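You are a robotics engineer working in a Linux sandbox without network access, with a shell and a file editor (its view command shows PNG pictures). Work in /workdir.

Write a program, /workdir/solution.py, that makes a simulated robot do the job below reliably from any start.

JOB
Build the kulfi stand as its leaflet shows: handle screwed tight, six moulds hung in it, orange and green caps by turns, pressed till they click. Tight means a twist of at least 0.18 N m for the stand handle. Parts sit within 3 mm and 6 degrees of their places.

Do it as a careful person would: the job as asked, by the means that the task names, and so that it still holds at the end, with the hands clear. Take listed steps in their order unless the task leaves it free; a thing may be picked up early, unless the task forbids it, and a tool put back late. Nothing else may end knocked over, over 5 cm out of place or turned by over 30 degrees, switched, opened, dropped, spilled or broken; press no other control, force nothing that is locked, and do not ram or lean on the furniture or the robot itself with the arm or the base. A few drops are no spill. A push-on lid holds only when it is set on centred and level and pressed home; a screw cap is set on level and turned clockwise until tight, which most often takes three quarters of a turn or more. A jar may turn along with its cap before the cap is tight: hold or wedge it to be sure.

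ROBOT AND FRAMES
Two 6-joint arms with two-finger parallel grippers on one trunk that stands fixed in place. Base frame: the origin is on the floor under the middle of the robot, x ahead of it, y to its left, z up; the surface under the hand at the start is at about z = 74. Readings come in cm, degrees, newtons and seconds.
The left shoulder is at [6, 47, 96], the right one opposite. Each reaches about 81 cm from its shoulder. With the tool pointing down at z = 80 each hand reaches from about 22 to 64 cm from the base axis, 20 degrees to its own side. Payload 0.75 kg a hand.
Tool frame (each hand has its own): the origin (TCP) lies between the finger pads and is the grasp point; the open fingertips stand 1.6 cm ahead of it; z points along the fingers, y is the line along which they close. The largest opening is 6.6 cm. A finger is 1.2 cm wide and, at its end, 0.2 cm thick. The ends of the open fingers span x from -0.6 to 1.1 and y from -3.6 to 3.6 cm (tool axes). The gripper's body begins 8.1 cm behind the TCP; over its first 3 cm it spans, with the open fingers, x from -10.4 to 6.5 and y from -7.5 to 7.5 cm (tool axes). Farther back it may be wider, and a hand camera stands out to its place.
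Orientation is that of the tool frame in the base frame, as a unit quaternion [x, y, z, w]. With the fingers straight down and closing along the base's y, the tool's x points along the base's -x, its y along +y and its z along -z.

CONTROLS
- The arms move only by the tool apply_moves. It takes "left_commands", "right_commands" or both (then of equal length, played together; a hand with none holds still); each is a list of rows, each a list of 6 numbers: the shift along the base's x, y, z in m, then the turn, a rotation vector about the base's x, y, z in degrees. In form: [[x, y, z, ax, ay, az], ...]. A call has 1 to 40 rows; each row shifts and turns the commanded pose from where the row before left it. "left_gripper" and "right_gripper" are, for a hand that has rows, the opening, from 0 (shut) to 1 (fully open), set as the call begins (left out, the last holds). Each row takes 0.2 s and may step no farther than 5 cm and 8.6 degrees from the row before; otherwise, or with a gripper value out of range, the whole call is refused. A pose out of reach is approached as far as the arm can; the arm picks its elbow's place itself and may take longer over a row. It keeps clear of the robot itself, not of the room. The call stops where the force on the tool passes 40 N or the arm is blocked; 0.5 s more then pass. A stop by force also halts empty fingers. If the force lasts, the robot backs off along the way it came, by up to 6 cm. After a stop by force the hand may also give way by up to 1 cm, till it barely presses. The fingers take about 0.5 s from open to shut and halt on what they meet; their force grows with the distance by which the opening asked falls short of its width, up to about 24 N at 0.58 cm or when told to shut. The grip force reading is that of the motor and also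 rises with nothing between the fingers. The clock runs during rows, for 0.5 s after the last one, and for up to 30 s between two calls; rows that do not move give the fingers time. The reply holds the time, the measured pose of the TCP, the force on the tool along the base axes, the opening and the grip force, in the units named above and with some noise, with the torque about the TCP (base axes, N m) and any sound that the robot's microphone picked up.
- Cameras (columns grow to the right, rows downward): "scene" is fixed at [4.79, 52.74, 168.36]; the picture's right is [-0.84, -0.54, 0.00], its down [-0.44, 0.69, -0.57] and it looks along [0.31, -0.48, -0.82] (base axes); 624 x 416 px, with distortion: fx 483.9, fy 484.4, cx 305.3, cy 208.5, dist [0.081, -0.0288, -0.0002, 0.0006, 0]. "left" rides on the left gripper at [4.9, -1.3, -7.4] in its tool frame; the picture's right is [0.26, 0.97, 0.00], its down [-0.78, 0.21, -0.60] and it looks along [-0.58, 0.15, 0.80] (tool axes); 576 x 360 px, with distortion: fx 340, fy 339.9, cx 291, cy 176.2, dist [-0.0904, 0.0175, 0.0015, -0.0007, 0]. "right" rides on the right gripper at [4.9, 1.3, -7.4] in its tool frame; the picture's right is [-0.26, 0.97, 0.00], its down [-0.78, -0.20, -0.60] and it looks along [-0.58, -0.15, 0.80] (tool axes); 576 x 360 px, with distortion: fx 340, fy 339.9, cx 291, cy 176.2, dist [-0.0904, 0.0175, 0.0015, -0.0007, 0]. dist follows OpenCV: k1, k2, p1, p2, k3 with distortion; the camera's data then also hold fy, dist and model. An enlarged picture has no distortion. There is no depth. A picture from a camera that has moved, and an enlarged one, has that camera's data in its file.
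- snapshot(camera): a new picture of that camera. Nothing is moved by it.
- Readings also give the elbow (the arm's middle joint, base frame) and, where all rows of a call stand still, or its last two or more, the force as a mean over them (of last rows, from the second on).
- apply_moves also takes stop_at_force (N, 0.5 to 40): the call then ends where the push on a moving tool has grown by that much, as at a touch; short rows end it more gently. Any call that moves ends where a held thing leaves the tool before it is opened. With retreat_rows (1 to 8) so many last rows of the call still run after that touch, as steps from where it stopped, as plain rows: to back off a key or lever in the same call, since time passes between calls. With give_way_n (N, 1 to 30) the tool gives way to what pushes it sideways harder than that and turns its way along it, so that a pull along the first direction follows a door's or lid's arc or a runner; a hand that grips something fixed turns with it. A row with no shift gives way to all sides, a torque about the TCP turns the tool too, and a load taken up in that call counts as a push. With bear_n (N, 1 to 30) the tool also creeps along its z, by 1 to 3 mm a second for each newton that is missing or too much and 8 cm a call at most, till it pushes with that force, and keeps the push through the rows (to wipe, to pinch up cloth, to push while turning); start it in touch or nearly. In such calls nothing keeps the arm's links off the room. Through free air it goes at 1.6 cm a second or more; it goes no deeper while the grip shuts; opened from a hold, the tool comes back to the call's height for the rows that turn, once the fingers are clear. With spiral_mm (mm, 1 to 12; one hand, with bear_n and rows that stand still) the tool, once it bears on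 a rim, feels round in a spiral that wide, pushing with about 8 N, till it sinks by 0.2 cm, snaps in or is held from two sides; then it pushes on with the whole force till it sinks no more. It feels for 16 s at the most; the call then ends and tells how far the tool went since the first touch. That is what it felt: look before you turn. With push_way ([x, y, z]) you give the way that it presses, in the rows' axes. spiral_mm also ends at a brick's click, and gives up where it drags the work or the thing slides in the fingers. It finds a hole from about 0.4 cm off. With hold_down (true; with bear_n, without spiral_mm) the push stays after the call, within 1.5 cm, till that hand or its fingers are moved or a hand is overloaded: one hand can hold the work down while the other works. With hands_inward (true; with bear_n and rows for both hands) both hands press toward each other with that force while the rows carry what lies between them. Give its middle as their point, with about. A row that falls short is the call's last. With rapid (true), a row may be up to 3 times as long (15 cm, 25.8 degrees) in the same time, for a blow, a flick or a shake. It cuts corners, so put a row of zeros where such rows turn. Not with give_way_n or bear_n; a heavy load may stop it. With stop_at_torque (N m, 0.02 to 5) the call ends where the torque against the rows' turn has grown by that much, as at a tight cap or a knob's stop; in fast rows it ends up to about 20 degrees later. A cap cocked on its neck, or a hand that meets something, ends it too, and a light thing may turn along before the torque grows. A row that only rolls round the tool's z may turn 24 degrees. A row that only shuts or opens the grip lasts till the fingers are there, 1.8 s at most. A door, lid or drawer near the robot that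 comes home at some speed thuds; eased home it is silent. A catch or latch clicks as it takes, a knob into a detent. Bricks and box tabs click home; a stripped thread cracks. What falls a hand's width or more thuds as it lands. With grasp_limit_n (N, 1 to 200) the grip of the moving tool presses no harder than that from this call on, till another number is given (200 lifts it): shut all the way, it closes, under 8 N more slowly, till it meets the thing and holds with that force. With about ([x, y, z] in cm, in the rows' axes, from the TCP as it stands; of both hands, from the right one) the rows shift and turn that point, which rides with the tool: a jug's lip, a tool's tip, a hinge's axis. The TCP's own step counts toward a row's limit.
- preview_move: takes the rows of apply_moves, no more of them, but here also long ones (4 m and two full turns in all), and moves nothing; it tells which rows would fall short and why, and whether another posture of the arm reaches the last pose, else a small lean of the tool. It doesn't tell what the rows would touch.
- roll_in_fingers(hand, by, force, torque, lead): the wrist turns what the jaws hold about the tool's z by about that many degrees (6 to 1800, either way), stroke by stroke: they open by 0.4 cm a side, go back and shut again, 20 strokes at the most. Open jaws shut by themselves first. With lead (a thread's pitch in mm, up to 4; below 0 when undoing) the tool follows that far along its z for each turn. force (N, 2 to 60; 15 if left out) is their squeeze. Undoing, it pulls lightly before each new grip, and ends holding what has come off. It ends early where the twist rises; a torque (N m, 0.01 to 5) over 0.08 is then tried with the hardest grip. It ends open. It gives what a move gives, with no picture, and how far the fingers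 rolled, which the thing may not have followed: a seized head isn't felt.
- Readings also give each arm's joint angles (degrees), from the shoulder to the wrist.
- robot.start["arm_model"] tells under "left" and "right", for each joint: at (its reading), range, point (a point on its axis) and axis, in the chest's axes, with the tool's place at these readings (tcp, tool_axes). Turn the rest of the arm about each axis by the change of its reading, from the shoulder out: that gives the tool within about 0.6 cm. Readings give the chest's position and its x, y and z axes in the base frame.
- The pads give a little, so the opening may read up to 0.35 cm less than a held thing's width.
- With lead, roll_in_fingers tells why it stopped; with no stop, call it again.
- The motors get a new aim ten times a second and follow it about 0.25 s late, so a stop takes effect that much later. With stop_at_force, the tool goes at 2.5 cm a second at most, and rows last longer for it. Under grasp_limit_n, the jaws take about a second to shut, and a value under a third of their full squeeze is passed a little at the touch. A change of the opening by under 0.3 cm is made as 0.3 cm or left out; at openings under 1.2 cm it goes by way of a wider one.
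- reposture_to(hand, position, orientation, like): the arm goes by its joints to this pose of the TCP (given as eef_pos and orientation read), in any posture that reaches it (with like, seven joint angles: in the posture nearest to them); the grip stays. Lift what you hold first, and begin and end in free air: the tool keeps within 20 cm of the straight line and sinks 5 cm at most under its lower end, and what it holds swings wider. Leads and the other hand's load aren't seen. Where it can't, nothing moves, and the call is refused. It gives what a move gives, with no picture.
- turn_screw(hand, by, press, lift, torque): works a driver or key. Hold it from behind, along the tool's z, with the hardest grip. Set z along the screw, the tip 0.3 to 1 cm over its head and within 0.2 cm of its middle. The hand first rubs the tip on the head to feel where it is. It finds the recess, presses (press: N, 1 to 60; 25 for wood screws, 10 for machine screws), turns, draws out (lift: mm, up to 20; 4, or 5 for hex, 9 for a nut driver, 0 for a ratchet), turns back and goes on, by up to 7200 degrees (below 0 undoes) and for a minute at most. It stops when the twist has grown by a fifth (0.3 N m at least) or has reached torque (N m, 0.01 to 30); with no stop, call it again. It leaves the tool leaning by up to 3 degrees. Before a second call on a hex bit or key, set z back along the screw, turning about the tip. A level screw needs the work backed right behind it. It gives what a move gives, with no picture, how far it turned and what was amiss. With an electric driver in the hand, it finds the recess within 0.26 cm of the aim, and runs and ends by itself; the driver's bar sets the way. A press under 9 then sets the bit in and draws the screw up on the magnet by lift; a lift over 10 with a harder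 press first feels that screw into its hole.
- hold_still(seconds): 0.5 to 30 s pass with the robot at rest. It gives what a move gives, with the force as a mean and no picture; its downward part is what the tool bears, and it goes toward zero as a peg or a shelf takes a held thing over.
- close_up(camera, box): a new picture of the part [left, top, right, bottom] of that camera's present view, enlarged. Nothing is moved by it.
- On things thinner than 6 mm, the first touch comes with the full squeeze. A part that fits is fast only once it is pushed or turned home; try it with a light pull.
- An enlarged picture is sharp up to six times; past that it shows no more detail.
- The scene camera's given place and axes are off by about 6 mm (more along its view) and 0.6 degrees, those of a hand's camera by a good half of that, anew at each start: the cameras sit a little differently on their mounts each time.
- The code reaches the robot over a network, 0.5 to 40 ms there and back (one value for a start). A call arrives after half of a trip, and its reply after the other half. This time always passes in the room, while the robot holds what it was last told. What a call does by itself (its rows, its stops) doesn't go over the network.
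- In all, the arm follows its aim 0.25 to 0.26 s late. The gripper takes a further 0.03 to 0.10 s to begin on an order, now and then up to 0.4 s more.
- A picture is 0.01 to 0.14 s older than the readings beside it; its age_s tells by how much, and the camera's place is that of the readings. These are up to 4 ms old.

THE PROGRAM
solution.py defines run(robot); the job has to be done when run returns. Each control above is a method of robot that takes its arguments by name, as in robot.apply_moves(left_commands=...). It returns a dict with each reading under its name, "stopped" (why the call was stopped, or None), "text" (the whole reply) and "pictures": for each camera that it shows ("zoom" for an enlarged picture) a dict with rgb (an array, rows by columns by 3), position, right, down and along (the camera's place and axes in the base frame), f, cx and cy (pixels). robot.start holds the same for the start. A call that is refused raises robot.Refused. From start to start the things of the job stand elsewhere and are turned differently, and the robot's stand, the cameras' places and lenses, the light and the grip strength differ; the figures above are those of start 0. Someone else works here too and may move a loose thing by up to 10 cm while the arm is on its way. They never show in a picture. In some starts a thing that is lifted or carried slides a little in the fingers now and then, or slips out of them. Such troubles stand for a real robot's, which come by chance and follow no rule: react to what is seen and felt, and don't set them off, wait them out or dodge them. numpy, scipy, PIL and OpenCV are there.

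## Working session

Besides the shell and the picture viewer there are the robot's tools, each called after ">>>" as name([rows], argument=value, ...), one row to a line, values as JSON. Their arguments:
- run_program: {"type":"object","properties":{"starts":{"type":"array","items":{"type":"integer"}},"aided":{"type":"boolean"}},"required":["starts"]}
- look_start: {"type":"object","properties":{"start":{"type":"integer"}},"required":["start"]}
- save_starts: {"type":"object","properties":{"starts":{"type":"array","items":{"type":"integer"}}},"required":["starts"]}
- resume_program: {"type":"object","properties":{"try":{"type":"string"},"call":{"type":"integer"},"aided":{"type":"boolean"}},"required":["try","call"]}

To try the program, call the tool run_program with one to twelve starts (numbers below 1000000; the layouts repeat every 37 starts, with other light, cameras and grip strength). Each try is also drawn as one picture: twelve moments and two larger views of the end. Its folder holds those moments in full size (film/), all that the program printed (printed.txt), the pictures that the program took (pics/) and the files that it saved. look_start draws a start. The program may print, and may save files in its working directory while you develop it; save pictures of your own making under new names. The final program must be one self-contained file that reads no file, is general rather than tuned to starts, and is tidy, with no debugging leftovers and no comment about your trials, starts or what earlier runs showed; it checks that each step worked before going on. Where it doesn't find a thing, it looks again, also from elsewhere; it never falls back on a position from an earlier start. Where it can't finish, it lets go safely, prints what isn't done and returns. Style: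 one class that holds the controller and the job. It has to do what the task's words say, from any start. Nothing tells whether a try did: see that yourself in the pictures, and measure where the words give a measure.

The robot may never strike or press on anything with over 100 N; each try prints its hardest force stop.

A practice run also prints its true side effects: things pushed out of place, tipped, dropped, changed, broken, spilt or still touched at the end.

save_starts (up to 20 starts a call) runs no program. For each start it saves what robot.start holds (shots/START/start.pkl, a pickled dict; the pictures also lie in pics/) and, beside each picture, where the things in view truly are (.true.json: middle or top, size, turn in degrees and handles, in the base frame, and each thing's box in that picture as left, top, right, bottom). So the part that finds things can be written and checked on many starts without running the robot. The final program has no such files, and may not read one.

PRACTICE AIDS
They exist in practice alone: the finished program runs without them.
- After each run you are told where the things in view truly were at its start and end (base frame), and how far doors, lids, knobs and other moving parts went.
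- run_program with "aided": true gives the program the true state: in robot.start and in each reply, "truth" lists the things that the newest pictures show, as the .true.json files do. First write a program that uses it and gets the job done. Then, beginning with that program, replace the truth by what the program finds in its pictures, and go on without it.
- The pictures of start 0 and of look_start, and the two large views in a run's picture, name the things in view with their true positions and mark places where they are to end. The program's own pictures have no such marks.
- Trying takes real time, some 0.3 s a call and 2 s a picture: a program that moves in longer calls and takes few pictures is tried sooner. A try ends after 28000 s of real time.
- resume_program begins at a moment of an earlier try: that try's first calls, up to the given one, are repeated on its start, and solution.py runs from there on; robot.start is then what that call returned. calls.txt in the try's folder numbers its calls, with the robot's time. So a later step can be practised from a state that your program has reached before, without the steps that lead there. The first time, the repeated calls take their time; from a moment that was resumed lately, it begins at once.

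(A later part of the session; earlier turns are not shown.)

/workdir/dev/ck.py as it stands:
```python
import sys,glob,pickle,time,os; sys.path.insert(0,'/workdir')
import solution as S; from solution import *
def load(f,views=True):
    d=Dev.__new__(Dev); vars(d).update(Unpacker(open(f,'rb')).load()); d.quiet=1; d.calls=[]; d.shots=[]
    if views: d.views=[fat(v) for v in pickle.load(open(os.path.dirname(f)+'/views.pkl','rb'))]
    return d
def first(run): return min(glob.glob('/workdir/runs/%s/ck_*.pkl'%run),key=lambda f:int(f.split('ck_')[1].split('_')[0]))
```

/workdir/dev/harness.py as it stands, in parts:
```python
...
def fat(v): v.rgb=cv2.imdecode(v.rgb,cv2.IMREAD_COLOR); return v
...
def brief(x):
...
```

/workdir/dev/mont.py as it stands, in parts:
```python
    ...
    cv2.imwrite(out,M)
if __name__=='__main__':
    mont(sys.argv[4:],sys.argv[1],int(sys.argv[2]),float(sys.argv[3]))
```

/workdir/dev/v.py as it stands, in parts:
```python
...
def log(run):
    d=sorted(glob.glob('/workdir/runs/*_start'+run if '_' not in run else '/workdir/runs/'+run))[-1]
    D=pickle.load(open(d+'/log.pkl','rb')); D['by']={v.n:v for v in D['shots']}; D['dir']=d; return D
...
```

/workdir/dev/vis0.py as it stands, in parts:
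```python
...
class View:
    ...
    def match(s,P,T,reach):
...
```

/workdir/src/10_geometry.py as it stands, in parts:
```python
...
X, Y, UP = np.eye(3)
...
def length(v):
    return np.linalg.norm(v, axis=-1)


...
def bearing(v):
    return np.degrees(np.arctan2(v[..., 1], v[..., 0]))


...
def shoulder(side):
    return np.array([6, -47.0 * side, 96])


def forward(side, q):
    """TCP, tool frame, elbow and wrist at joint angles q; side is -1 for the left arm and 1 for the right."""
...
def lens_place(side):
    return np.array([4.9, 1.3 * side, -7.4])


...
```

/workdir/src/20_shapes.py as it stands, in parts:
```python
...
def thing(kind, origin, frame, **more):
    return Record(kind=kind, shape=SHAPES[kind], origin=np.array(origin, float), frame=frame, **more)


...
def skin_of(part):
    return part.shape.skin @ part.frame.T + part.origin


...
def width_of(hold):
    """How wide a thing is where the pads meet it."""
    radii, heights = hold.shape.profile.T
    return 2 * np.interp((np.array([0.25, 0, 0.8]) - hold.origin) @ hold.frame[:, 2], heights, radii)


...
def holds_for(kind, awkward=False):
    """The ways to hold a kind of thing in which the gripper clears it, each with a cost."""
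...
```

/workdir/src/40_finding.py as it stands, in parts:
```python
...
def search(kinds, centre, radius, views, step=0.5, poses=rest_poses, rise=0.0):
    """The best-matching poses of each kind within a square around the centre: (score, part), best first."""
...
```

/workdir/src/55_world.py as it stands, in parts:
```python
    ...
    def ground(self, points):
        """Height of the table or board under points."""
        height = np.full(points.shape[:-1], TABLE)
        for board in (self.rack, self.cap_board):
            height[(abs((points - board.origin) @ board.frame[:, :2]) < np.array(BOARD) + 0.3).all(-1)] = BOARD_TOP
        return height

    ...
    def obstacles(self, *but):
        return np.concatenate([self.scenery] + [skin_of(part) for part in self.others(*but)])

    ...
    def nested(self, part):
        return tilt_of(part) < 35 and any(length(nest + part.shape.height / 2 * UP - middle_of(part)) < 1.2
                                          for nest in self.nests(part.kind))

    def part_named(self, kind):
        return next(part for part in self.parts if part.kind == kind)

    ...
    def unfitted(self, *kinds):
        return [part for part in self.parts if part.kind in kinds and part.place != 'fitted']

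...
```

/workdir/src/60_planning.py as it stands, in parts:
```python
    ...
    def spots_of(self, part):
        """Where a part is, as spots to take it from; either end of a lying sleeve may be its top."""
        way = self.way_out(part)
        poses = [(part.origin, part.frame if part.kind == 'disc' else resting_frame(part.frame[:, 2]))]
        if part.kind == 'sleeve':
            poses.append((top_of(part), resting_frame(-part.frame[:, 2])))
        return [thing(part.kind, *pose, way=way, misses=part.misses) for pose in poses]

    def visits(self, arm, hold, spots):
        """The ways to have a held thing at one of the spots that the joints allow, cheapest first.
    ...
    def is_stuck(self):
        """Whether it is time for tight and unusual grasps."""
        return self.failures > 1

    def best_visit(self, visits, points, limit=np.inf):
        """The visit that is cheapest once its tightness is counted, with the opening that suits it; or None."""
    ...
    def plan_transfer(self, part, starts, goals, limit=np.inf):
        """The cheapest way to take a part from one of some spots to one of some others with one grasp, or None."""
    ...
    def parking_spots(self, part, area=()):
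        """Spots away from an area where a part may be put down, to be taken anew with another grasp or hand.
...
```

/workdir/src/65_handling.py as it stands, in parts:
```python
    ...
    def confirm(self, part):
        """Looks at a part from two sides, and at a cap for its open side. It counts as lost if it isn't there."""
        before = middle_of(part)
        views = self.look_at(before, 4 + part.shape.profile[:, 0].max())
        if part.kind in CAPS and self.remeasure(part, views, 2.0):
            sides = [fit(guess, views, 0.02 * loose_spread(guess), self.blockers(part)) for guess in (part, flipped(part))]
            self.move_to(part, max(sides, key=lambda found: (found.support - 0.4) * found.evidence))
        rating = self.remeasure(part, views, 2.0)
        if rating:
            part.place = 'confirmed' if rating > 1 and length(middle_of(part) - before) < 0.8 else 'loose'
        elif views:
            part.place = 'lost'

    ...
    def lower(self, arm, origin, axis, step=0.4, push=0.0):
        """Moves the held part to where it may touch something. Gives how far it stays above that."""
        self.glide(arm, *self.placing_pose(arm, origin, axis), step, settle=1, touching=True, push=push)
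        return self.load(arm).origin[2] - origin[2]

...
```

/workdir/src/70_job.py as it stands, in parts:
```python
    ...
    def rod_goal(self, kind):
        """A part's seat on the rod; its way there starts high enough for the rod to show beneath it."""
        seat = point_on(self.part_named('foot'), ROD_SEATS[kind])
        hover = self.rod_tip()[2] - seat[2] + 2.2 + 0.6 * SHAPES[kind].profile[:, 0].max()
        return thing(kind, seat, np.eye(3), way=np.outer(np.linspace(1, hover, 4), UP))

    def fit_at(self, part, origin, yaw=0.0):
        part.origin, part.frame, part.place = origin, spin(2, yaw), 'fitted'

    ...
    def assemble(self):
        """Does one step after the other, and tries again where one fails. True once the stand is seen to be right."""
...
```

```bash
cd /workdir && W=150 ./q 036 19 440 780 'candidates\|look_at\|CHECKP\|stand fit\|lift = True\|measure_hold\|release\|= True\|fetch = \|> put\|> take' | head -70
```

```text
[443 555s] lower [45.9 -8.61 75.7] = 0.48 F [-5.7 11. 6.1]
[449 560s] rate mould[45.95 -8.69 80.23] t1.1 s0.64 r1.40 d0.05 n177 [0.75 -0.49 0.13]
[449 560s] > hang_mould
[449 560s] > fetch [mould[62.57 3.82 76.1] t85.9] [mould[45.73 -19.35 80.15] t0.0, mould[51.92 -19.45 80.15] t0.0 ..5]
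[449 560s] plan_move = None
[449 560s] > fetch [mould[74.9 23.87 79.91] t0.8, mould[75.14 15.78 79.75] t1.3 ..5] [mould[45.73 -19.35 80.15] t0.0]
[449 560s] plan_move = plan(6.40 visit(left lean-50 tilt51 az177 c0.81 o5.8) -> visit(left lean-50 tilt50 az150 c4.69 o5.3))
[452 597s] rate mould[74.88 23.94 79.88] t0.4 s0.67 r1.43 d0.07 n145 [0.88 -0.46 0.38]
[455 599s] rate mould[74.96 23.93 79.84] t0.3 s0.58 r1.29 d0.03 n401 [0.96 -0.47 0.34]
[462 607s] > set_down left [mould[42.71 -13.93 80.15] t0.0]
[468 620s] bring = visit(left lean-50 tilt50 az151 c4.58 o5.3)
[476 626s] lower [42.71 -13.93 75.7] = 0.30 F [0.9 -0.7 1.2]
[482 630s] rate mould[42.66 -13.95 80.26] t0.7 s0.57 r1.23 d0.07 n146 [0.76 -0.45 0.16]
[482 630s] plan_move = plan(0.46 visit(right lean-10 tilt10 az-131 c0.17 o5.8) -> visit(right lean-10 tilt10 az-150 c0.16 o5.8))
[488 642s] rate mould[42.76 -13.96 80.18] t1.3 s0.66 r1.43 d0.04 n159 [0.86 -0.46 0.08]
[491 644s] rate mould[42.79 -13.96 80.2] t1.4 s0.65 r1.45 d0.02 n400 [0.89 -0.46 0.1]
[502 655s] bring = visit(right lean-10 tilt10 az-150 c0.16 o5.8)
[507 660s] lower [45.73 -19.45 75.67] = 0.28 F [-1.2 -2.2 9.6]
[513 664s] rate mould[45.88 -19.41 80.2] t0.8 s0.66 r1.43 d0.04 n161 [0.68 -0.41 0.1]
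[513 664s] > hang_mould
[513 664s] > fetch [mould[62.57 3.82 76.1] t85.9] [mould[51.93 -19.57 80.12] t0.0, mould[42.73 -14.03 80.12] t0.0 ..4]
[513 664s] plan_move = None
[513 664s] > fetch [mould[75.14 15.78 79.75] t1.3, mould[58.89 23.86 79.88] t0.3 ..4] [mould[51.93 -19.57 80.12] t0.0]
[513 664s] plan_move = plan(10.76 visit(left lean-50 tilt51 az155 c4.73 o5.8) -> visit(left lean-50 tilt50 az150 c5.13 o5.3))
[517 700s] rate mould[74.81 15.99 79.77] t0.2 s0.60 r1.28 d0.08 n145 [0.81 -0.51 0.27]
[520 702s] rate mould[74.84 15.94 79.76] t0.1 s0.54 r1.20 d0.04 n379 [0.84 -0.56 0.26]
[527 710s] > set_down left [mould[42.73 -14.03 80.12] t0.0]
[533 722s] bring = visit(left lean-50 tilt50 az150 c4.91 o5.3)
[539 728s] lower [42.73 -14.03 75.67] = 0.30 F [-0.3 -1. 2.4]
[545 732s] rate mould[42.76 -14.03 80.26] t0.6 s0.64 r1.38 d0.06 n149 [0.76 -0.43 0.16]
[545 732s] plan_move = plan(0.93 visit(right lean-0 tilt1 az142 c0.50 o5.3) -> visit(right lean-0 tilt0 az-45 c0.14 o5.8))
[551 746s] rate mould[42.7 -14.08 80.29] t1.7 s0.71 r1.55 d0.04 n159 [0.7 -0.48 0.19]
[554 748s] rate mould[42.68 -14.12 80.3] t1.7 s0.69 r1.54 d0.02 n400 [0.68 -0.52 0.2]
[567 768s] bring = visit(right lean-2 tilt2 az-45 c0.16 o5.8)
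[576 775s] lower [52.01 -19.28 75.65] = 0.35 F [0.5 0. 12.2]
[582 780s] rate mould[52.01 -19.23 79.82] t0.7 s0.63 r1.36 d0.07 n141 [0.71 -0.33 -0.28]
[582 780s] > hang_mould
[582 780s] > fetch [mould[62.57 3.82 76.1] t85.9] [mould[42.76 -13.82 80.1] t0.0, mould[55.16 -13.95 80.1] t0.0 ..3]
[582 780s] plan_move = None
[582 780s] > fetch [mould[58.89 23.86 79.88] t0.3, mould[62.57 3.82 76.1] t85.9 ..3] [mould[42.76 -13.82 80.1] t0.0]
[582 780s] plan_move = plan(2.62 visit(left lean50 tilt50 az-88 c0.52 o5.8) -> visit(left lean50 tilt50 az-30 c1.19 o5.3))
[586 815s] rate mould[58.92 23.87 79.87] t1.0 s0.73 r1.58 d0.05 n159 [0.92 -0.53 0.37]
[589 816s] rate mould[58.92 23.83 79.84] t1.4 s0.74 r1.64 d0.03 n399 [0.92 -0.57 0.34]
[604 851s] bring = visit(left lean51 tilt51 az-30 c1.33 o5.3)
[609 856s] lower [42.69 -14.07 75.74] = 0.40 F [-2.8 5.2 4.7]
[615 860s] rate mould[42.79 -14.11 80.19] t1.7 s0.74 r1.61 d0.05 n159 [0.79 -0.41 0.09]
[615 860s] > hang_mould
[615 860s] > fetch [mould[62.57 3.82 76.1] t85.9] [mould[55.09 -14.07 80.19] t0.0, mould[51.99 -8.7 80.19] t0.0]
[615 860s] plan_move = None
[615 860s] > fetch [mould[62.57 3.82 76.1] t85.9, mould[66.9 15.85 79.85] t0.6] [mould[55.09 -14.07 80.19] t0.0]
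[615 860s] plan_move = plan(11.48 visit(left lean-40 tilt40 az142 c0.44 o5.8) -> visit(left lean-40 tilt41 az14 c10.56 o5.8))
[619 897s] rate mould[66.75 16.04 79.9] t0.5 s0.55 r1.18 d0.06 n157 [0.65 -0.36 0.4]
[622 899s] rate mould[66.88 15.92 79.81] t0.5 s0.54 r1.21 d0.03 n417 [0.78 -0.48 0.31]
[633 909s] > set_down left [mould[53.23 0.68 75.81] t79.0]
[637 918s] bring = visit(left lean-40 tilt41 az14 c10.56 o5.8)
[641 922s] lower [57.45 0.68 74.84] = 0.35 F [0.1 -1.1 2.1]
[647 926s] rate mould[53.42 0.53 75.98] t76.6 s0.65 r1.41 d0.06 n152 [0.72 -0.47 0.18]
[647 926s] plan_move = plan(6.36 visit(right lean25 tilt53 az-159 c3.40 o5.8) -> visit(right lean25 tilt25 az105 c1.85 o5.8))
[652 969s] rate mould[53.1 0.32 75.62] t70.7 s0.64 r0.55 d0.12 n136 [0.4 -0.68 -0.18]
[652 969s] grip = False
[652 969s] take = False
[661 987s] rate mould[53.45 0.52 75.98] t76.8 s0.62 r1.38 d0.02 n631 [0.75 -0.48 0.18]
[661 987s] confirm = None
[661 987s] plan_move = plan(7.61 visit(right lean-30 tilt48 az19 c4.39 o5.8) -> visit(right lean-30 tilt30 az-75 c2.57 o5.3))
[666 1030s] rate mould[53.5 0.72 75.94] t76.3 s0.66 r1.40 d0.05 n164 [0.8 -0.28 0.14]
[669 1032s] rate mould[53.51 0.72 75.9] t76.4 s0.64 r1.41 d0.02 n445 [0.81 -0.28 0.1]
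[680 1047s] bring = visit(right lean-30 tilt30 az-74 c3.16 o4.9)
[687 1053s] lower [55.23 -14.1 75.7] = 0.22 F [2.7 -0.6 6.4]
[693 1057s] rate mould[55.32 -14.01 80.23] t1.0 s0.74 r1.60 d0.05 n157 [0.82 -0.41 0.13]
[693 1057s] > hang_mould
```

```bash
cd /workdir && ls runs/036_start19/film runs/036_start19/ck_* runs/036_start16/ck_* runs/036_start14/ck_* runs/036_start17/ck_* | sed 's/runs.036_//' | tr '\n' ' '; python3 - <<'E'
import cv2,glob,numpy as np
ims=[]
for s in (16,19):
    f=sorted(glob.glob('/workdir/runs/036_start%d/film/*'%s))
    ims.append(np.hstack([cv2.resize(cv2.imread(x),(780,520)) for x in f[-2:]]))
cv2.imwrite('/workdir/tmp/a.png',np.vstack(ims))
E
```

```text
start14/ck_1161_press.pkl start14/ck_1403_press.pkl start14/ck_1650_press.pkl start14/ck_1896_press.pkl start14/ck_220_stand.pkl start14/ck_247_sleeve.pkl start14/ck_311_disc.pkl start14/ck_362_handle.pkl start14/ck_456_screw.pkl start14/ck_602_hang.pkl start14/ck_640_hang.pkl start14/ck_715_hang.pkl start14/ck_763_hang.pkl start14/ck_795_hang.pkl start14/ck_825_hang.pkl start14/ck_858_press.pkl start14/ck_905_press.pkl start14/ck_914_press.pkl start16/ck_1005_hang.pkl start16/ck_1035_hang.pkl start16/ck_1074_hang.pkl start16/ck_1121_hang.pkl start16/ck_1161_hang.pkl start16/ck_1199_hang.pkl start16/ck_1227_hang.pkl start16/ck_1276_hang.pkl start16/ck_1315_hang.pkl start16/ck_1355_hang.pkl start16/ck_1398_hang.pkl start16/ck_1436_hang.pkl start16/ck_1474_hang.pkl start16/ck_1512_hang.pkl start16/ck_1550_hang.pkl start16/ck_1592_hang.pkl start16/ck_1635_hang.pkl start16/ck_291_stand.pkl start16/ck_322_sleeve.pkl start16/ck_420_disc.pkl start16/ck_530_handle.pkl start16/ck_563_handle.pkl start16/ck_699_screw.pkl start16/ck_766_hang.pkl start16/ck_867_hang.pkl start16/ck_937_hang.pkl start16/ck_967_hang.pkl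 start17/ck_1040_press.pkl start17/ck_1160_press.pkl start17/ck_1222_press.pkl start17/ck_1288_press.pkl start17/ck_1343_press.pkl start17/ck_1445_press.pkl start17/ck_1475_press.pkl start17/ck_1482_press.pkl start17/ck_1488_press.pkl start17/ck_1494_press.pkl start17/ck_1500_press.pkl start17/ck_1506_press.pkl start17/ck_1512_press.pkl start17/ck_1516_press.pkl start17/ck_171_stand.pkl start17/ck_200_sleeve.pkl start17/ck_258_disc.pkl start17/ck_379_handle.pkl start17/ck_424_screw.pkl start17/ck_495_hang.pkl start17/ck_529_hang.pkl start17/ck_560_hang.pkl start17/ck_591_hang.pkl start17/ck_680_hang.pkl start17/ck_717_hang.pkl start17/ck_748_press.pkl start17/ck_798_press.pkl start17/ck_872_press.pkl start19/ck_1003_hang.pkl start19/ck_1038_hang.pkl start19/ck_122_stand.pkl start19/ck_181_sleeve.pkl start19/ck_244_disc.pkl start19/ck_294_handle.pkl start19/ck_340_screw.pkl start19/ck_413_hang.pkl start19/ck_449_hang.pkl start19/ck_513_hang.pkl start19/ck_582_hang.pkl start19/ck_615_hang.pkl start19/ck_693_hang.pkl start19/ck_731_hang.pkl start19/ck_773_hang.pkl start19/ck_811_hang.pkl start19/ck_850_hang.pkl start19/ck_887_hang.pkl start19/ck_927_hang.pkl start19/ck_967_hang.pkl  start19/film: 00_0s.png 01_36s.png 02_76s.png 03_178s.png 04_253s.png 05_364s.png 06_508s.png 07_732s.png 08_956s.png 09_1228s.png 10_1447s.png 11_1688s.png 
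```

View /workdir/tmp/a.png

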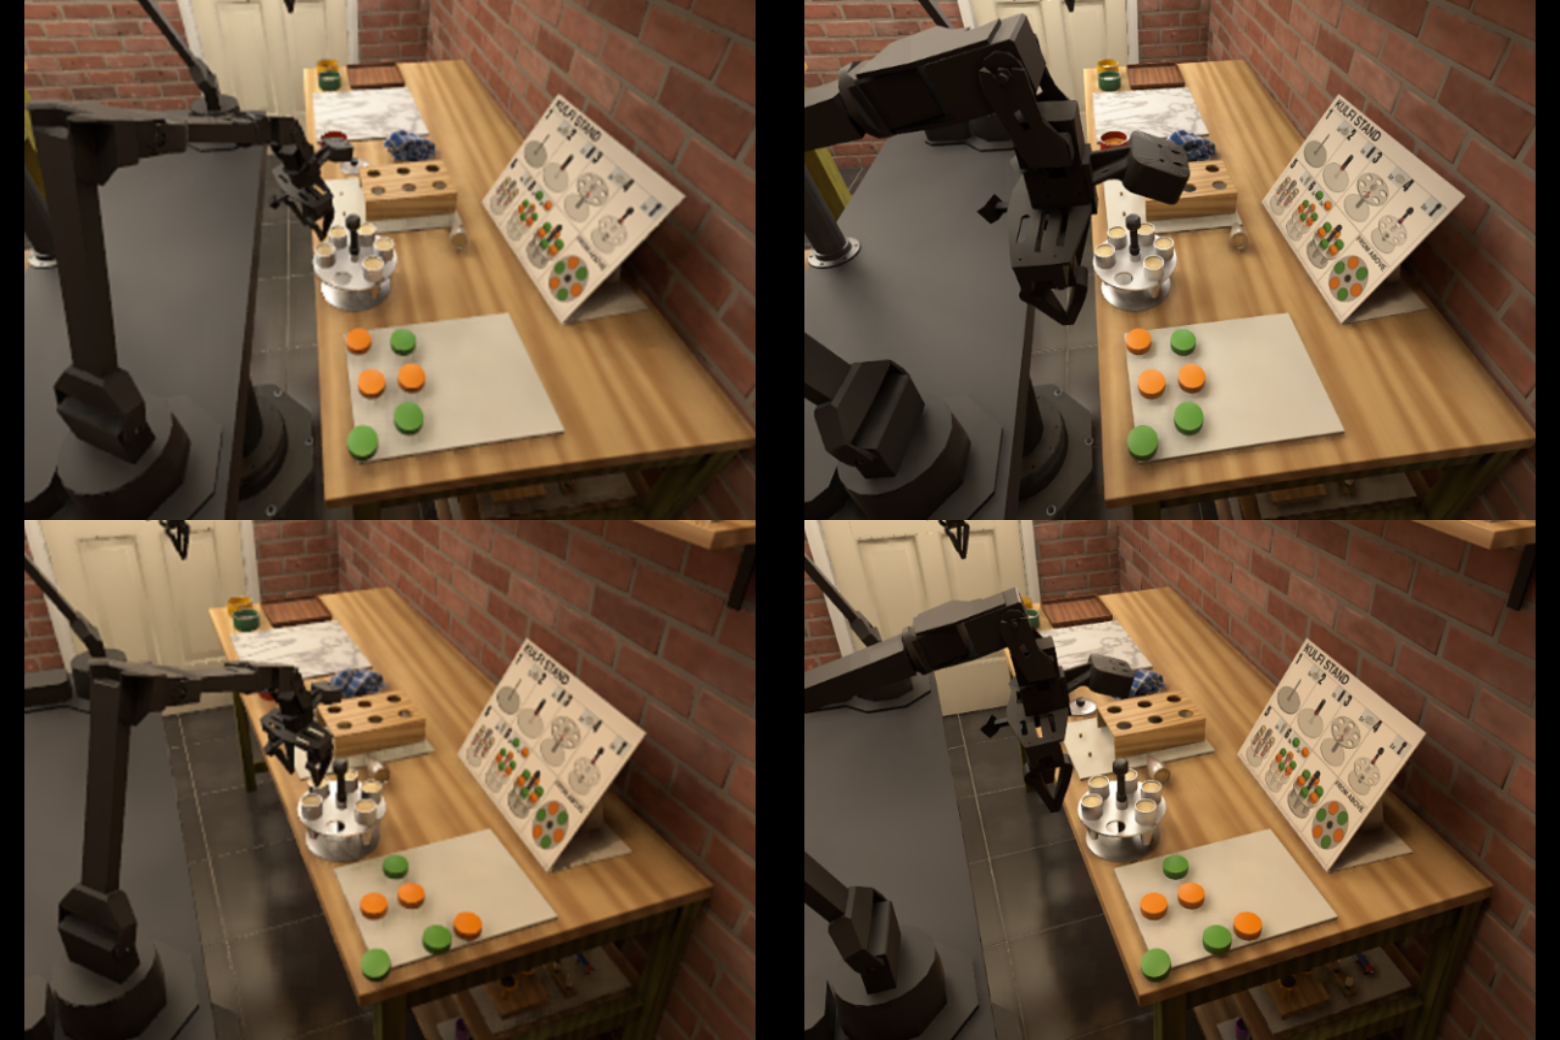

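```bash
cd /workdir && cat > dev/t29.py <<'E'
from ck import *
for f in ('036_start19/ck_693_hang','036_start16/ck_1035_hang'):
    d=load('/workdir/runs/%s.pkl'%f,False)
    m=d.unfitted('mould')[0]; print(f,brief(m),'axis az',bearing(m.frame[:,2]),'rack',d.rack.origin,'edge',d.table_edge.origin,'foot',d.part_named('foot').origin)
    for fail in (0,2):
      d.failures=fail
      spots=d.spots_of(m); pts=d.obstacles(m); print('way',spots[0].way[-1])
      for arm in d.arms:
        out=[]
        t=time.time()
        for hold,cost in holds_for('mould',d.is_stuck()):
            vs=d.visits(arm,hold,spots)
            v=vs and d.best_visit(vs,pts)
            if v: out.append((v.cost+cost,round(float((np.array([.25,0,.8])-hold.origin)@hold.frame[:,2]),1),brief(v)))
        out.sort(); print(fail,arm.name,len(out),len(holds_for('mould',d.is_stuck())),'%.0fs'%(time.time()-t)); [print('   %.1f'%o[0],*o[1:]) for o in out[:3]]
E
cd dev && timeout 550 python3 t29.py
```

```text
036_start19/ck_693_hang mould[62.57  3.82 76.1 ] t85.9 axis az -88.5704519487375 rack [62.39 19.86 74.8 ] edge [ 40.14 -11.22  74.  ] foot [ 49.04 -14.02  74.07]
way [0.  0.  4.5]
0 left 0 165 0s
0 right 0 165 0s
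way [0.  0.  4.5]
2 left 2 373 1s
   13.7 6.9 visit(left lean-105 tilt48 az81 c9.98 o4.9)
   13.8 8.1 visit(left lean-110 tilt50 az77 c10.46 o4.9)
2 right 0 373 0s
036_start16/ck_1035_hang mould[64.78  4.09 75.79] t76.8 axis az -101.36316177363543 rack [50.53 20.93 74.8 ] edge [29.4  -5.57 74.  ] foot [38.61 -7.93 73.93]
way [0.  0.  4.5]
0 left 0 165 0s
0 right 0 165 0s
way [0.  0.  4.5]
2 left 0 373 0s
2 right 0 373 0s
```

```bash
cd /workdir && cat > dev/t30.py <<'E'
from ck import *
d=load('/workdir/runs/036_start14/ck_905_press.pkl',False)
print('rack',d.rack.origin,'cap board',d.cap_board.origin,'edge',d.table_edge.origin,'foot',d.part_named('foot').origin)
goal=[thing('green cap',[43.28,10.61,83.29],np.eye(3),way=np.outer([1.5,4],UP),push=33)]
cap=d.unfitted('green cap')[1]; pts=d.obstacles(cap)
for arm in d.arms:
    out=[]
    for hold,cost in holds_for('green cap'):
        vs=d.visits(arm,hold,goal); v=vs and d.best_visit(vs,pts)
        if v: out.append(brief(v)[6:-1])
    print(out)
for s in d.parking_spots(cap):
    t=time.time(); p=d.plan_transfer(cap,[s],goal,9); q=d.plan_transfer(cap,d.spots_of(cap),[s]); print(s.origin,[length((s.origin-shoulder(a.side))[:2]).round() for a in d.arms],p and round(p.cost,1),q and round(q.cost,1),'%.1f'%(time.time()-t))
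E
cd dev && timeout 550 python3 t30.py; cd ..; python3 - <<'E'
import json,glob,numpy as np
f=glob.glob('/workdir/shots/0/pics/*scene*.true.json')[0]; print(str(json.load(open(f)))[:700])
E
```

```text
rack [50.31 35.55 74.8 ] cap board [ 50.77 -18.33  74.8 ] edge [29.96  5.21 74.  ] foot [40.51  5.07 74.11]
['left lean60 tilt60 az-135 c1.57 o6.4', 'left lean55 tilt55 az-135 c1.05 o6.4', 'left lean50 tilt50 az-135 c0.96 o6.4', 'left lean45 tilt45 az-135 c0.82 o5.9', 'left lean40 tilt40 az-135 c0.86 o5.9', 'left lean35 tilt35 az-135 c1.05 o5.9', 'left lean30 tilt30 az-120 c1.01 o6.4', 'left lean25 tilt25 az-120 c0.70 o6.4', 'left lean20 tilt20 az-120 c0.75 o6.4', 'left lean15 tilt15 az-135 c0.78 o5.9', 'left lean10 tilt10 az-120 c0.55 o6.4', 'left lean5 tilt5 az-120 c0.69 o5.9', 'left lean-0 tilt0 az-150 c0.61 o5.9', 'left lean-5 tilt5 az-150 c0.55 o5.9', 'left lean-10 tilt10 az60 c0.60 o6.4', 'left lean-15 tilt15 az45 c0.79 o5.9', 'left lean-20 tilt20 az60 c0.89 o6.4', 'left lean-25 tilt25 az60 c0.93 o6.4', 'left lean-30 tilt30 az60 c1.03 o6.4', 'left lean-35 tilt35 az45 c1.28 o6.4', 'left lean-40 tilt40 az45 c1.32 o6.4', 'left lean-45 tilt45 az45 c1.36 o6.4', 'left lean-50 tilt50 az45 c1.14 o6.4', 'left lean-55 tilt55 az45 c1.14 o6.4', 'left lean-60 tilt60 az60 c1.32 o6.4', 'left lean-65 tilt65 az60 c1.23 o6.4', 'left lean-70 tilt70 az60 c1.08 o6.4', 'left lean-75 tilt75 az60 c1.07 o6.4']
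[]
[40.41 -8.75 74.8 ] [np.float64(66.0), np.float64(51.0)] None 0.9 1.2
[41.31 19.25 74.  ] [np.float64(45.0), np.float64(75.0)] 1.2 None 1.2
[ 39.42 -12.76  74.8 ] [np.float64(68.0), np.float64(48.0)] None 0.9 1.2
[53.38 -0.71 74.  ] [np.float64(67.0), np.float64(66.0)] None 6.2 1.2
[45.31 18.26 74.  ] [np.float64(49.0), np.float64(76.0)] 1.2 None 1.2
[ 52.47 -27.71  74.8 ] [np.float64(88.0), np.float64(50.0)] None 0.8 1.3
[45.41 -8.74 74.8 ] [np.float64(68.0), np.float64(55.0)] None 0.9 1.1
[39.22 45.24 74.8 ] [np.float64(33.0), np.float64(98.0)] 0.7 None 0.4
[ 39.45 -20.76  74.8 ] [np.float64(76.0), np.float64(43.0)] None 0.8 1.1
[57.37  0.31 74.  ] [np.float64(69.0), np.float64(70.0)] None 5.5 0.6
[38.28 26.24 74.8 ] [np.float64(38.0), np.float64(80.0)] 0.7 None 0.5
[ 51.45 -22.71  74.8 ] [np.float64(83.0), np.float64(52.0)] None 0.9 1.2
[54.36  3.3  74.  ] [np.float64(65.0), np.float64(70.0)] None None 0.7
[39.25 36.24 74.8 ] [np.float64(35.0), np.float64(90.0)] 2.0 None 1.2
[ 38.43 -16.76  74.8 ] [np.float64(72.0), np.float64(44.0)] None 0.8 1.2
{'time_s': 0.0, 'things': [{'name': 'kulfi stand foot', 'centre': [49.8, -4.5, 79.1], 'size': [15.2, 15.2, 10.2], 'yaw': -173.0, 'tilt': 0, 'foot_top_z': [74.0, 84.2], 'box': [250, 162, 294, 208]}, {'name': 'black sleeve', 'centre': [33.0, 33.8, 77.7], 'size': [2.0, 2.0, 5.8], 'yaw': -40.0, 'tilt': 0, 'foot_top_z': [74.8, 80.6], 'box': [234, 335, 248, 357]}, {'name': 'holed disc', 'centre': [55.4, -29.9, 75.8], 'size': [17.6, 17.6, 2.0], 'yaw': -90.0, 'tilt': 0, 'foot_top_z': [74.8, 76.8], 'box': [287, 90, 349, 132]}, {'name': 'kulfi mould', 'centre': [41.2, 29.0, 79.5], 'size': [4.2, 4.2, 8.6], 'yaw': 92.0, 'tilt': 0, 'foot_top_z': [75.2, 83.8], 'box': [207, 281, 231, 308]}, {'name': 'kulfi
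```

```bash
cd /workdir && W=140 ./q 036 17 1343 1520 'candidates\|look_at\|CHECKP\|stand fit\|lift = True\|= True\|> put\|> take\|> cap_m' | cut -c1-150 | head -64; N=30 ./a 036 17 | tail -n +2
```

```text
[1343 1802s] release right 5.90 = pic1343
[1343 1802s] > fetch [orange cap[40.6 -34.53 75.97] t3.4] [orange cap[43.2 -9.27 84.34] t0.0]
[1343 1802s] plan_move = plan(1.33 visit(right lean10 tilt7 az-150 c0.13 o6.4) -> visit(right lean10 tilt10 az135 c1.07 o5.9))
[1351 1819s] rate orange cap[39.73 -33.91 76.16] t3.6 s0.99 r1.56 d0.05 n52 [0.43 0.39 0.56]
[1351 1819s] grip = False
[1351 1819s] take = False
[1358 1826s] rate orange cap[39.69 -33.95 76.13] t0.5 s0.85 r1.49 d0.03 n246 [0.39 0.35 0.53]
[1358 1826s] rate orange cap[39.69 -33.94 76.13] t0.5 s0.84 r1.49 d0.03 n246 [0.39 0.36 0.53]
[1358 1826s] confirm = None
[1358 1826s] plan_move = plan(1.40 visit(right lean10 tilt10 az-178 c0.21 o6.4) -> visit(right lean10 tilt10 az135 c1.07 o5.9))
[1362 1834s] rate orange cap[39.69 -33.91 76.2] t3.1 s0.99 r1.60 d0.06 n63 [0.39 0.39 0.6]
[1365 1836s] rate orange cap[39.7 -33.89 76.16] t2.0 s0.97 r1.68 d0.02 n164 [0.4 0.41 0.56]
[1372 1842s] fetch = right
[1373 1842s] measure_hold = orange cap[39.95 -33.94 80.75] t2.8 s0.91 d0.03 off[0.45 0.46 0.45] tilt0
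[1376 1846s] measure_hold = orange cap[43.1 -9.37 88.16] t0.5 s0.91 d0.03 off[0.3 0.53 0.46] tilt3
[1376 1846s] bring = visit(right lean14 tilt14 az135 c1.13 o5.9)
[1382 1859s] measure_hold = orange cap[42.98 -9.54 87.35] t2.7 s0.80 d0.03 off[0.18 0.36 -0.35] tilt3
[1390 1865s] lower [43.21 -9.29 83.61] = 0.71 F [2.6 0.3 16.2]
[1390 1865s] sinks_over = False
[1393 1867s] measure_hold = orange cap[43.1 -9.42 88.56] t4.1 s0.78 d0.03 off[0.3 0.58 0.26] tilt11
[1401 1872s] lower [43.21 -9.29 83.61] = 0.68 F [2.4 -1.7 17.2]
[1402 1872s] measure_hold = orange cap[43.37 -9.18 85.01] t0.5 s0.78 d0.03 off[0.27 0.62 0.21] tilt16
[1404 1874s] lower [43.36 -9.17 83.21] 0.00 = 1.07 F [-3.7 -4.6 15.1]
[1406 1875s] lower [43.36 -9.17 83.21] 2.50 = 1.07 F [-3.6 -3.5 18.2]
[1408 1876s] lower [43.36 -9.17 83.21] 5.00 = 0.65 F [0.2 -2.3 20.1]
[1410 1877s] lower [43.36 -9.17 83.21] 7.50 = 0.65 F [0. -2.5 20.7]
[1412 1878s] lower [43.36 -9.17 83.21] 10.00 = 0.65 F [-0.8 -4.7 22.4]
[1414 1880s] lower [43.36 -9.17 83.21] 12.50 = 0.13 F [-2.1 -2.8 20.5]
[1416 1880s] lower [43.36 -9.17 83.21] 15.00 = 0.13 F [1.5 0.2 19.1]
[1418 1881s] lower [43.36 -9.17 83.21] 17.50 = 0.12 F [2.9 1.4 18.1]
[1420 1882s] lower [43.36 -9.17 83.21] 20.00 = 0.12 F [6.7 3. 20.2]
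[1422 1883s] lower [43.36 -9.17 83.21] 22.50 = 0.11 F [4.2 1. 21.5]
[1424 1885s] lower [43.36 -9.17 83.21] 25.00 = -1.51 F [3.6 1.5 12.6]
[1426 1887s] lower [43.36 -9.17 83.61] = -0.29 F [-0.8 -2.5 -5.]
[1426 1887s] press_home = False
[1427 1888s] HEARD thud
[1432 1890s] release right 5.90 = pic1432
[1433 1890s] rate orange cap[43.07 -9.24 83.23] t15.4 s0.41 r0.27 d0.18 n69 [2.87 -9.74 -0.77]
[1433 1890s] press_from_above = False
[1433 1890s] cap_mould = False
[1444 1908s] resync right
[1445 1908s] > fetch [orange cap[43.34 -9.24 84.12] t0.8] [orange cap[43.02 -9.4 84.28] t0.0]
[1451 1916s] rate orange cap[43.85 -9.57 83.31] t12.5 s0.24 r0.00 d0.05 n184 [3.65 -10.07 -0.69]
[1451 1916s] rate orange cap[43.85 -9.57 83.31] t12.5 s0.24 r0.00 d0.05 n184 [3.65 -10.07 -0.69]
[1451 1916s] confirm = None
[1469 1953s] rate orange cap[50.48 -4.64 75.25] t0.2 s0.81 r1.44 d0.03 n250 [0.28 0.46 0.45]
[1469 1953s] rate orange cap[50.48 -4.64 75.25] t0.2 s0.81 r1.43 d0.03 n250 [0.28 0.46 0.45]
[1469 1953s] confirm = None
[1469 1953s] search_for = None
[1469 1953s] plan_move = None
[1469 1953s] plan_clearing = None
[1469 1953s] fetch = None
[1469 1953s] cap_mould = False
[1475 1984s] > fetch [orange cap[50.48 -4.64 75.25] t0.2] [orange cap[43.03 -9.41 84.27] t0.0]
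[1475 1984s] plan_move = None
[1475 1984s] plan_clearing = None
[1475 1984s] fetch = None
[1475 1984s] cap_mould = False
[1481 2020s] resync right
[1482 2020s] > fetch [orange cap[50.48 -4.64 75.25] t0.2] [orange cap[43. -9.42 84.27] t0.0]
[1482 2020s] plan_move = None
[1482 2020s] plan_clearing = None
[1482 2020s] fetch = None
[1482 2020s] cap_mould = False
[98 93s] stock mould:doubtful
[296 424s] sinks_over = False
[309 432s] sinks_over = False
[472 618s] STOPPED apply_moves stopped in row 15 (right hand): the torque grew by the amount asked; the comman
[482 622s] tighten right = 0.43
[495 635s] plan_move = None
[529 712s] plan_move = None
[639 938s] grip = False
[843 1203s] slip_over = False
[843 1203s] cap_mould = False
[850 1216s] bring = None
[850 1216s] cap_mould = False
[917 1310s] slip_over = False
[1043 1477s] grip = False
[1426 1887s] press_home = False
[1427 1888s] HEARD thud
[1433 1890s] press_from_above = False
Not done: press the caps on
[1516 2238s] VERDICT s1 d1 h1 m6 c5 oggog
[1516 2238s] real 4063 s, cpu 984 s
```

```bash
cd /workdir && cat dev/c.py; cat > dev/t31.py <<'E'
from ck import *
import re
rows=[]
for run in sorted(glob.glob('/workdir/runs/%s_*'%sys.argv[1])):
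    L=pickle.load(open(run+'/log.pkl','rb')); C={c['n']:c for c in L['calls']}; shots=L['shots']
    lines=open(run+'/printed.txt').read().split('\n'); incap=False
    for i,l in enumerate(lines):
        if '> cap_mould' in l: incap=True; k=0
        m=re.search(r'bring = visit\((\w+) lean(\S+)',l)
        if m: a=int(m[1]=='right'); lean=m[2]
        m=re.match(r'\[(\d+) .*lower \[(.*?)\] +=\s+(\S+) F',l)
        if incap and m and any('sinks_over' in x for x in lines[i+1:i+3]):
            n=int(m[1]); tip=np.array(m[2].split(),float); low=float(m[3]); k+=1
            s=[v for v in shots if v.n<n][-1]; held=[x for x in s.model if x[3]=='held'][0]
            nxt=[v for v in shots if v.n>n][0]; held=[x for x in nxt.model if x[3]=='held']
            if not held: continue
            held=held[0]; e=L['errors'][a]
            def tool(q):
                t,f=forward(2*a-1,q+e[:6])[:2]; return t+e[6:9],f
            t,f=tool(C[nxt.n]['qs'][a]); o=(held[1]-t)@f
            pos=lambda j:(lambda t,f:t+f@o)(*tool(C[j]['qs'][a]))
            T=[x for x in s.truth if 'centre' in x]; caps=[x for x in T if ' cap' in x['name'] and x['centre'][2]>86]
            ms=[x for x in T if x['name']=='kulfi mould']
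            if caps and ms:
                mo=min(ms,key=lambda x:length((x['centre']-tip)[:2])); vis=(np.array(caps[0]['centre'])-mo['centre']-(pos(s.n)-tip))[:2]; tl=caps[0]['tilt']; mt=mo['tilt']
            else: vis=np.full(2,np.nan); tl=mt=-1
            b,c=(pos(n-2)-tip)[:2],(pos(n)-tip)[:2]
            rows.append((low,run[-2:],n,k,'lr'[a],lean,b,c,vis,length(vis+b),tl,mt,pos(n-2)[2]-tip[2]))
for r in sorted(rows,key=lambda r:r[0]): print('%.2f s%s n%d #%d %s%s before%s after%s vis%s sum%.2f tilt%d m%d z%.2f'%r)
E
cd dev && timeout 500 python3 t31.py 036 | sed 's/  */ /g; s/\[ /[/g; s/ \]/]/g'
```

```text
from v import *
D=log(sys.argv[1])
for c in D['calls']:
    if int(sys.argv[2])<=c['n']<=int(sys.argv[3]) and 'left_eef_pos' in c['reply']:
        h=sys.argv[4] if len(sys.argv)>4 else 'left'; k=int(h=='right'); r=c['reply']
        print(c['n'],r['time_s'],c['kw'],'aim',c['aims'][k],'q',c['qs'][k],r[h+'_eef_pos'],'F',r[h+'_contact_force'],'g',r[h+'_finger_gap'])
-0.10 s18 n783 #2 r-6 before[-0.02 -0.02] after[0.02 -0.] vis[0.06 0.02] sum0.04 tilt5 m0 z1.47
-0.02 s18 n828 #1 r-1 before[-0.01 -0.11] after[0.01 0.03] vis[-0.08 -0.] sum0.14 tilt1 m0 z1.41
-0.01 s18 n873 #1 r-5 before[-0.06 0.03] after[-0.04 0.07] vis[0.02 -0.11] sum0.09 tilt0 m0 z1.48
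0.01 s17 n1199 #2 r-0 before[0.02 0.01] after[-0.02 0.06] vis[0.11 0.11] sum0.18 tilt9 m0 z1.42
0.05 s17 n1145 #1 r-20 before[0.06 0.09] after[0.01 0.03] vis[-0.04 -0.11] sum0.03 tilt0 m0 z1.49
0.05 s18 n734 #1 r-1 before[0.06 -0.05] after[0.03 -0.] vis[0.09 -0.06] sum0.19 tilt1 m0 z1.42
0.06 s20 n894 #1 r9 before[0.02 0.11] after[-0.05 -0.06] vis[-0.03 -0.07] sum0.04 tilt2 m0 z1.43
0.07 s13 n648 #1 r-1 before[0. 0.08] after[-0.02 -0.06] vis[-0.04 -0.03] sum0.06 tilt1 m0 z1.61
0.09 s20 n947 #1 r30 before[-0.07 0.03] after[0.01 0.03] vis[-0.02 -0.03] sum0.10 tilt0 m0 z1.44
0.10 s20 n682 #1 r-2 before[-0.04 -0.04] after[-0.05 -0.06] vis[0.02 0.05] sum0.03 tilt0 m0 z1.29
0.11 s15 n720 #1 l32 before[-0.04 -0.] after[0.06 0.01] vis[-0. 0.01] sum0.04 tilt1 m0 z1.50
0.11 s15 n932 #1 r25 before[0.06 -0.01] after[-0.07 0.01] vis[-0. -0.1] sum0.12 tilt1 m0 z1.49
0.12 s13 n927 #1 r31 before[0.07 -0.02] after[0.1 -0.01] vis[0.01 0.04] sum0.08 tilt1 m0 z1.42
0.12 s17 n1277 #1 r-5 before[-0.09 -0.01] after[-0.06 -0.] vis[0.07 0.04] sum0.04 tilt1 m0 z1.17
0.12 s17 n1324 #1 r-3 before[-0.06 0.05] after[-0.04 0.04] vis[0.1 0.15] sum0.20 tilt1 m0 z1.39
0.14 s14 n890 #1 l1 before[0.01 -0.04] after[0.07 -0.09] vis[-0.1 -0.01] sum0.11 tilt0 m0 z1.49
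0.15 s13 n878 #1 r19 before[0.04 -0.08] after[0.03 -0.03] vis[0.06 -0.02] sum0.15 tilt1 m0 z1.31
0.15 s17 n781 #1 r1 before[0.01 -0.02] after[0.02 -0.03] vis[-0.05 0.05] sum0.05 tilt1 m0 z1.48
0.15 s20 n845 #1 r-1 before[-0.04 0.01] after[-0.01 0.] vis[0.07 -0.07] sum0.06 tilt0 m0 z1.53
0.17 s15 n774 #1 r20 before[-0.06 -0.06] after[0.03 -0.09] vis[-0.01 -0.04] sum0.13 tilt1 m0 z1.49
0.18 s15 n983 #1 r40 before[-0.01 -0.04] after[0.07 -0.09] vis[0.06 0.15] sum0.12 tilt1 m0 z1.34
0.21 s18 n972 #1 r40 before[0.04 -0.07] after[-0.04 0.] vis[-0.01 0.04] sum0.05 tilt1 m0 z1.40
0.22 s13 n827 #1 r-0 before[-0.02 -0.12] after[0.01 -0.03] vis[0.06 -0.04] sum0.16 tilt0 m0 z1.27
0.22 s15 n849 #1 l-39 before[-0.1 0.01] after[-0.02 -0.02] vis[0.09 0.11] sum0.12 tilt2 m0 z1.41
0.25 s18 n922 #1 r-10 before[-0.05 -0.04] after[0.02 0.05] vis[0.01 0.02] sum0.06 tilt0 m0 z1.40
0.31 s13 n713 #2 r3 before[0.12 -0.] after[0.13 0.09] vis[-0.05 -0.07] sum0.10 tilt1 m0 z1.67
0.31 s13 n776 #2 r1 before[0. -0.02] after[0.08 -0.01] vis[0.05 -0.04] sum0.09 tilt1 m0 z1.60
0.37 s20 n743 #1 r-1 before[-0.04 -0.01] after[0.02 0.08] vis[-0.01 -0.03] sum0.07 tilt1 m0 z1.47
0.41 s20 n800 #2 r-3 before[-0.09 0.03] after[-0.02 0.1] vis[0.07 -0.05] sum0.02 tilt1 m0 z1.49
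0.45 s15 n637 #1 r40 before[0.06 0.1] after[-0.03 0.06] vis[0.07 -0.02] sum0.15 tilt2 m0 z1.54
0.60 s17 n1191 #1 r-0 before[-0.01 0.11] after[0.13 0.09] vis[-0. -0.] sum0.10 tilt1 m0 z1.63
0.68 s17 n1401 #2 r14 before[0.08 -0.03] after[0.15 0.12] vis[0.09 -0.02] sum0.18 tilt11 m0 z1.51
0.71 s17 n1080 #1 r-5 before[-0.01 -0.08] after[0.07 0.09] vis[-0.04 0.] sum0.09 tilt1 m0 z1.20
0.71 s17 n1390 #1 r14 before[0.04 0.04] after[0.09 0.04] vis[0.01 -0.06] sum0.06 tilt3 m0 z1.50
0.78 s17 n829 #1 r-5 before[0.09 -0.04] after[0.28 0.21] vis[-0.05 0.01] sum0.05 tilt0 m0 z1.62
0.78 s18 n776 #1 r-6 before[0.08 -0.04] after[0.17 0.15] vis[-0.06 -0.03] sum0.07 tilt0 m0 z1.43
0.79 s15 n900 #1 r11 before[0.01 -0.09] after[0.08 0.24] vis[0.04 -0.05] sum0.15 tilt2 m0 z1.27
0.81 s17 n914 #2 r-6 before[-0.09 0.05] after[0.14 0.28] vis[0.15 -0.03] sum0.06 tilt7 m0 z1.44
0.84 s17 n1102 #3 r-5 before[0. 0.1] after[-0. 0.06] vis[0.02 -0.04] sum0.06 tilt0 m0 z1.66
0.86 s17 n977 #2 r-5 before[0.04 0.04] after[0.16 0.2] vis[0. -0.07] sum0.06 tilt1 m0 z1.89
0.87 s17 n1087 #2 r-5 before[0.04 -0.05] after[0.04 0.18] vis[-0.03 0.11] sum0.06 tilt5 m0 z1.65
0.95 s13 n769 #1 r1 before[0.08 0.03] after[0.05 0.27] vis[-0.03 -0.04] sum0.05 tilt1 m0 z1.51
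0.95 s17 n905 #1 r-6 before[0.05 -0.03] after[0.19 0.21] vis[0.07 -0.05] sum0.14 tilt0 m0 z1.43
0.97 s15 n907 #2 r11 before[-0.02 -0.02] after[0.12 0.2] vis[0.11 0.2] sum0.21 tilt13 m0 z1.52
1.00 s17 n992 #3 r-5 before[0.02 0.12] after[0.32 0.44] vis[-0.06 -0.06] sum0.07 tilt0 m0 z1.50
1.01 s17 n1116 #5 r-5 before[-0.01 0.04] after[0.09 0.24] vis[-0.12 0.1] sum0.20 tilt1 m0 z1.36
1.03 s13 n702 #1 r3 before[-0.07 0.07] after[0.07 0.21] vis[0.02 0.15] sum0.23 tilt1 m0 z1.34
1.07 s17 n840 #2 r-5 before[-0.06 0.08] after[0.26 0.22] vis[0.07 0.13] sum0.22 tilt12 m0 z1.82
1.08 s17 n1109 #4 r-5 before[0.06 -0.09] after[0.11 0.31] vis[0.24 0.04] sum0.30 tilt1 m0 z1.47
1.09 s17 n1012 #5 r-5 before[0.07 0.12] after[0.22 0.34] vis[-0.12 0.13] sum0.26 tilt1 m0 z1.62
1.09 s20 n793 #1 r-3 before[-0.08 0.03] after[0.02 0.12] vis[-0. 0.07] sum0.13 tilt1 m0 z1.23
1.13 s17 n1001 #4 r-5 before[0.02 0.01] after[0.35 0.37] vis[0.23 0.01] sum0.25 tilt6 m0 z1.57
1.14 s17 n970 #1 r-5 before[-0.04 0.06] after[0.18 0.23] vis[-0.04 -0.05] sum0.08 tilt1 m0 z1.47
```

```bash
cd /workdir && grep -h 'real ' runs/034_*/printed.txt runs/036_start{13,15,18,20}/printed.txt | sed 's/real [0-9]* s, //' | tr '\n' ' '; N=12 ./a 036 13 15 18 20 | grep -v 'sinks_over\|torque grew\|real\|VERD'; ls runs/*/ck_*stand.pkl | sed 's/runs.//; s/.ck.*//' | sort -u | tr '\n' ' '
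```

```text
[1187 1431s] cpu 199 s [1596 2021s] cpu 339 s [1146 1368s] cpu 166 s [1133 1412s] cpu 205 s [931 1091s] cpu 151 s [1064 1218s] cpu 140 s [1201 1456s] cpu 220 s [1116 1320s] cpu 200 s [960 1122s] cpu 233 s [1015 1315s] cpu 326 s [1005 1287s] cpu 239 s [985 1132s] cpu 280 s == 13
[400 496s] tighten right = 0.41
== 15
[399 469s] tighten left = 0.58
[478 566s] grip = False
[801 1043s] suits = False
[801 1043s] suits = False
[805 1046s] grip = False
[910 1198s] slip_over = False
[910 1198s] cap_mould = False
== 18
[98 95s] stock mould:doubtful
[149 229s] grip = False
[276 392s] slip_over = False
[276 392s] thread = False
[490 646s] tighten right = 0.44
== 20
[384 437s] tighten right = 0.66
[442 529s] grip = False
023_start0 023_start27 024_start0 024_start1 024_start27 024_start6 025_start0 025_start1 025_start27 025_start6 028_start0 028_start2 028_start3 028_start4 028_start5 028_start6 034_start10 034_start11 034_start12 034_start4 034_start6 034_start7 034_start8 034_start9 035_start13 035_start14 035_start15 035_start16 035_start17 035_start18 035_start19 035_start20 036_start13 036_start14 036_start15 036_start16 036_start17 036_start18 036_start19 036_start20 
```

```bash
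cd /workdir && cp -r src tmp/src_036 && cat > dev/sim.py <<'E'
"""kinematic dry run of the whole job from a checkpoint: python3 sim.py SEED START..."""
from ck import *
class Sim(Dev):
    def say(s,*a):
        if s.verbose: print(' '*s.depth,*[brief(x) for x in a],flush=True)
    def follow(s,arm,path,*a,**kw):
        if time.process_time()-s.c0>400: raise RuntimeError('cpu')
        arm.q=arm.aim=np.array(path[-1]); arm.astray=False; return True
    def reposture(s,*a): return True
    def set_grip(s,arm,gap,**kw):
        arm.grip=gap; arm.gap=min(gap,6.6) if gap else s.width; return True
    def grip(s,part,visit):
        s.width=width_of(visit.hold)-.15; ok=super().grip(part,visit)
        s.log.append('%s%s%s'%(part.kind[0],'%.0f'%visit.cost if visit.cost>3 else '','~' if abs(visit.hold.frame[1,2])>.1 else '')+visit.arm.name[0].upper()+'!'*(not ok)); return ok
    def bring(s,arm,goals):
        v=super().bring(arm,goals); s.log[-1]+='?' if not v else '%.0f'%(v.cost-getattr(v.spot,'cost',0)) if v.cost-getattr(v.spot,'cost',0)>3 else ''; return v
    def picture(s,arm,zoom=None):
        tcp,frame=s.tool(arm); return Record(eye=tcp+frame@lens_place(arm.side),rgb=None)
    def remeasure(s,*a): return 1.5
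    def confirm(s,p): p.place='confirmed'
    def measure_hold(s,arm,*a): return s.load(arm)
    def measure_stand(s,*a): return True
    def view_stand(s,*a): return [1]
    def inspect(s): return True
    def release(s,arm,o):
        p=arm.held; r=super().release(arm,o)
        if p.kind!='foot' and not s.nested(p): k=skin_of(p); p.origin=p.origin+(s.ground(k)-k[:,2]).max()*UP
        return r
    def check_seat(s,p):
        s.fit_at(p,s.rod_goal(p.kind).origin,s.chance.random()*60); return True
    def screw_handle(s): s.tight=True; return True
    def press_home(s,arm,seat): s.lower(arm,seat,UP); s.heard='snap'; return True
RUN={0:'028',1:'025',2:'028',3:'028',5:'028',27:'025'}
def world(n,seed=0,verbose=False):
    runs=[RUN[n]] if n in RUN else sorted({f.split('/')[3][:3] for f in glob.glob('/workdir/runs/*_start%d/ck_*stand.pkl'%n)})
    d=load(first('%s_start%d'%(runs[-1],n)),False); d.__class__=Sim; d.verbose=verbose; d.quiet=0; d.depth=0; d.log=[]; d.failures=0; d.said=''
    d.chance=np.random.default_rng(seed); d.c0=time.process_time()
    for v in d.lenses.values(): fat(v)
    return d
def play(d,n):
    try: ok=d.assemble()
    except RuntimeError as e: ok=str(e)
    f=d.part_named('foot').origin
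    print(n,'OK' if ok is True else 'FAIL',f[:2].round(),[int(length((f-shoulder(k))[:2])) for k in(-1,1)],'%.0fs'%(time.process_time()-d.c0),' '.join(d.log[:40]),flush=True)
if __name__=='__main__':
    for n in map(int,sys.argv[2:]): play(world(n,int(sys.argv[1]),bool(os.environ.get('V'))),n)
E
cd dev; export OMP_NUM_THREADS=1 OPENBLAS_NUM_THREADS=1; timeout 500 python3 sim.py 0 0 1 2 3 & timeout 500 python3 sim.py 0 4 5 6 7; wait
```

```text
4 OK [38. -4.] [59, 54] 192s fR sL dR hL m4L mL mL mL mL mR mL mL oR gR gR oR oR gR
0 OK [34.  1.] [53, 55] 319s fR sL dR h4L mL mL mR mL mL mL mL gR oR oR gR gR oR
5 OK [37. -4.] [59, 53] 144s fR sL dR hL m6L3 mL mR mL mL mR mL mL oR gR gR oR oR gR
1 OK [28.  0.] [51, 52] 85s fR sL dR hL hR mL mL mL mL mL mL gR oR oR gR4 gR oR
6 OK [33. -1.] [54, 53] 97s fR sL dR hL mL mR mL mL mL mL oR gR gR oR oR gR
```

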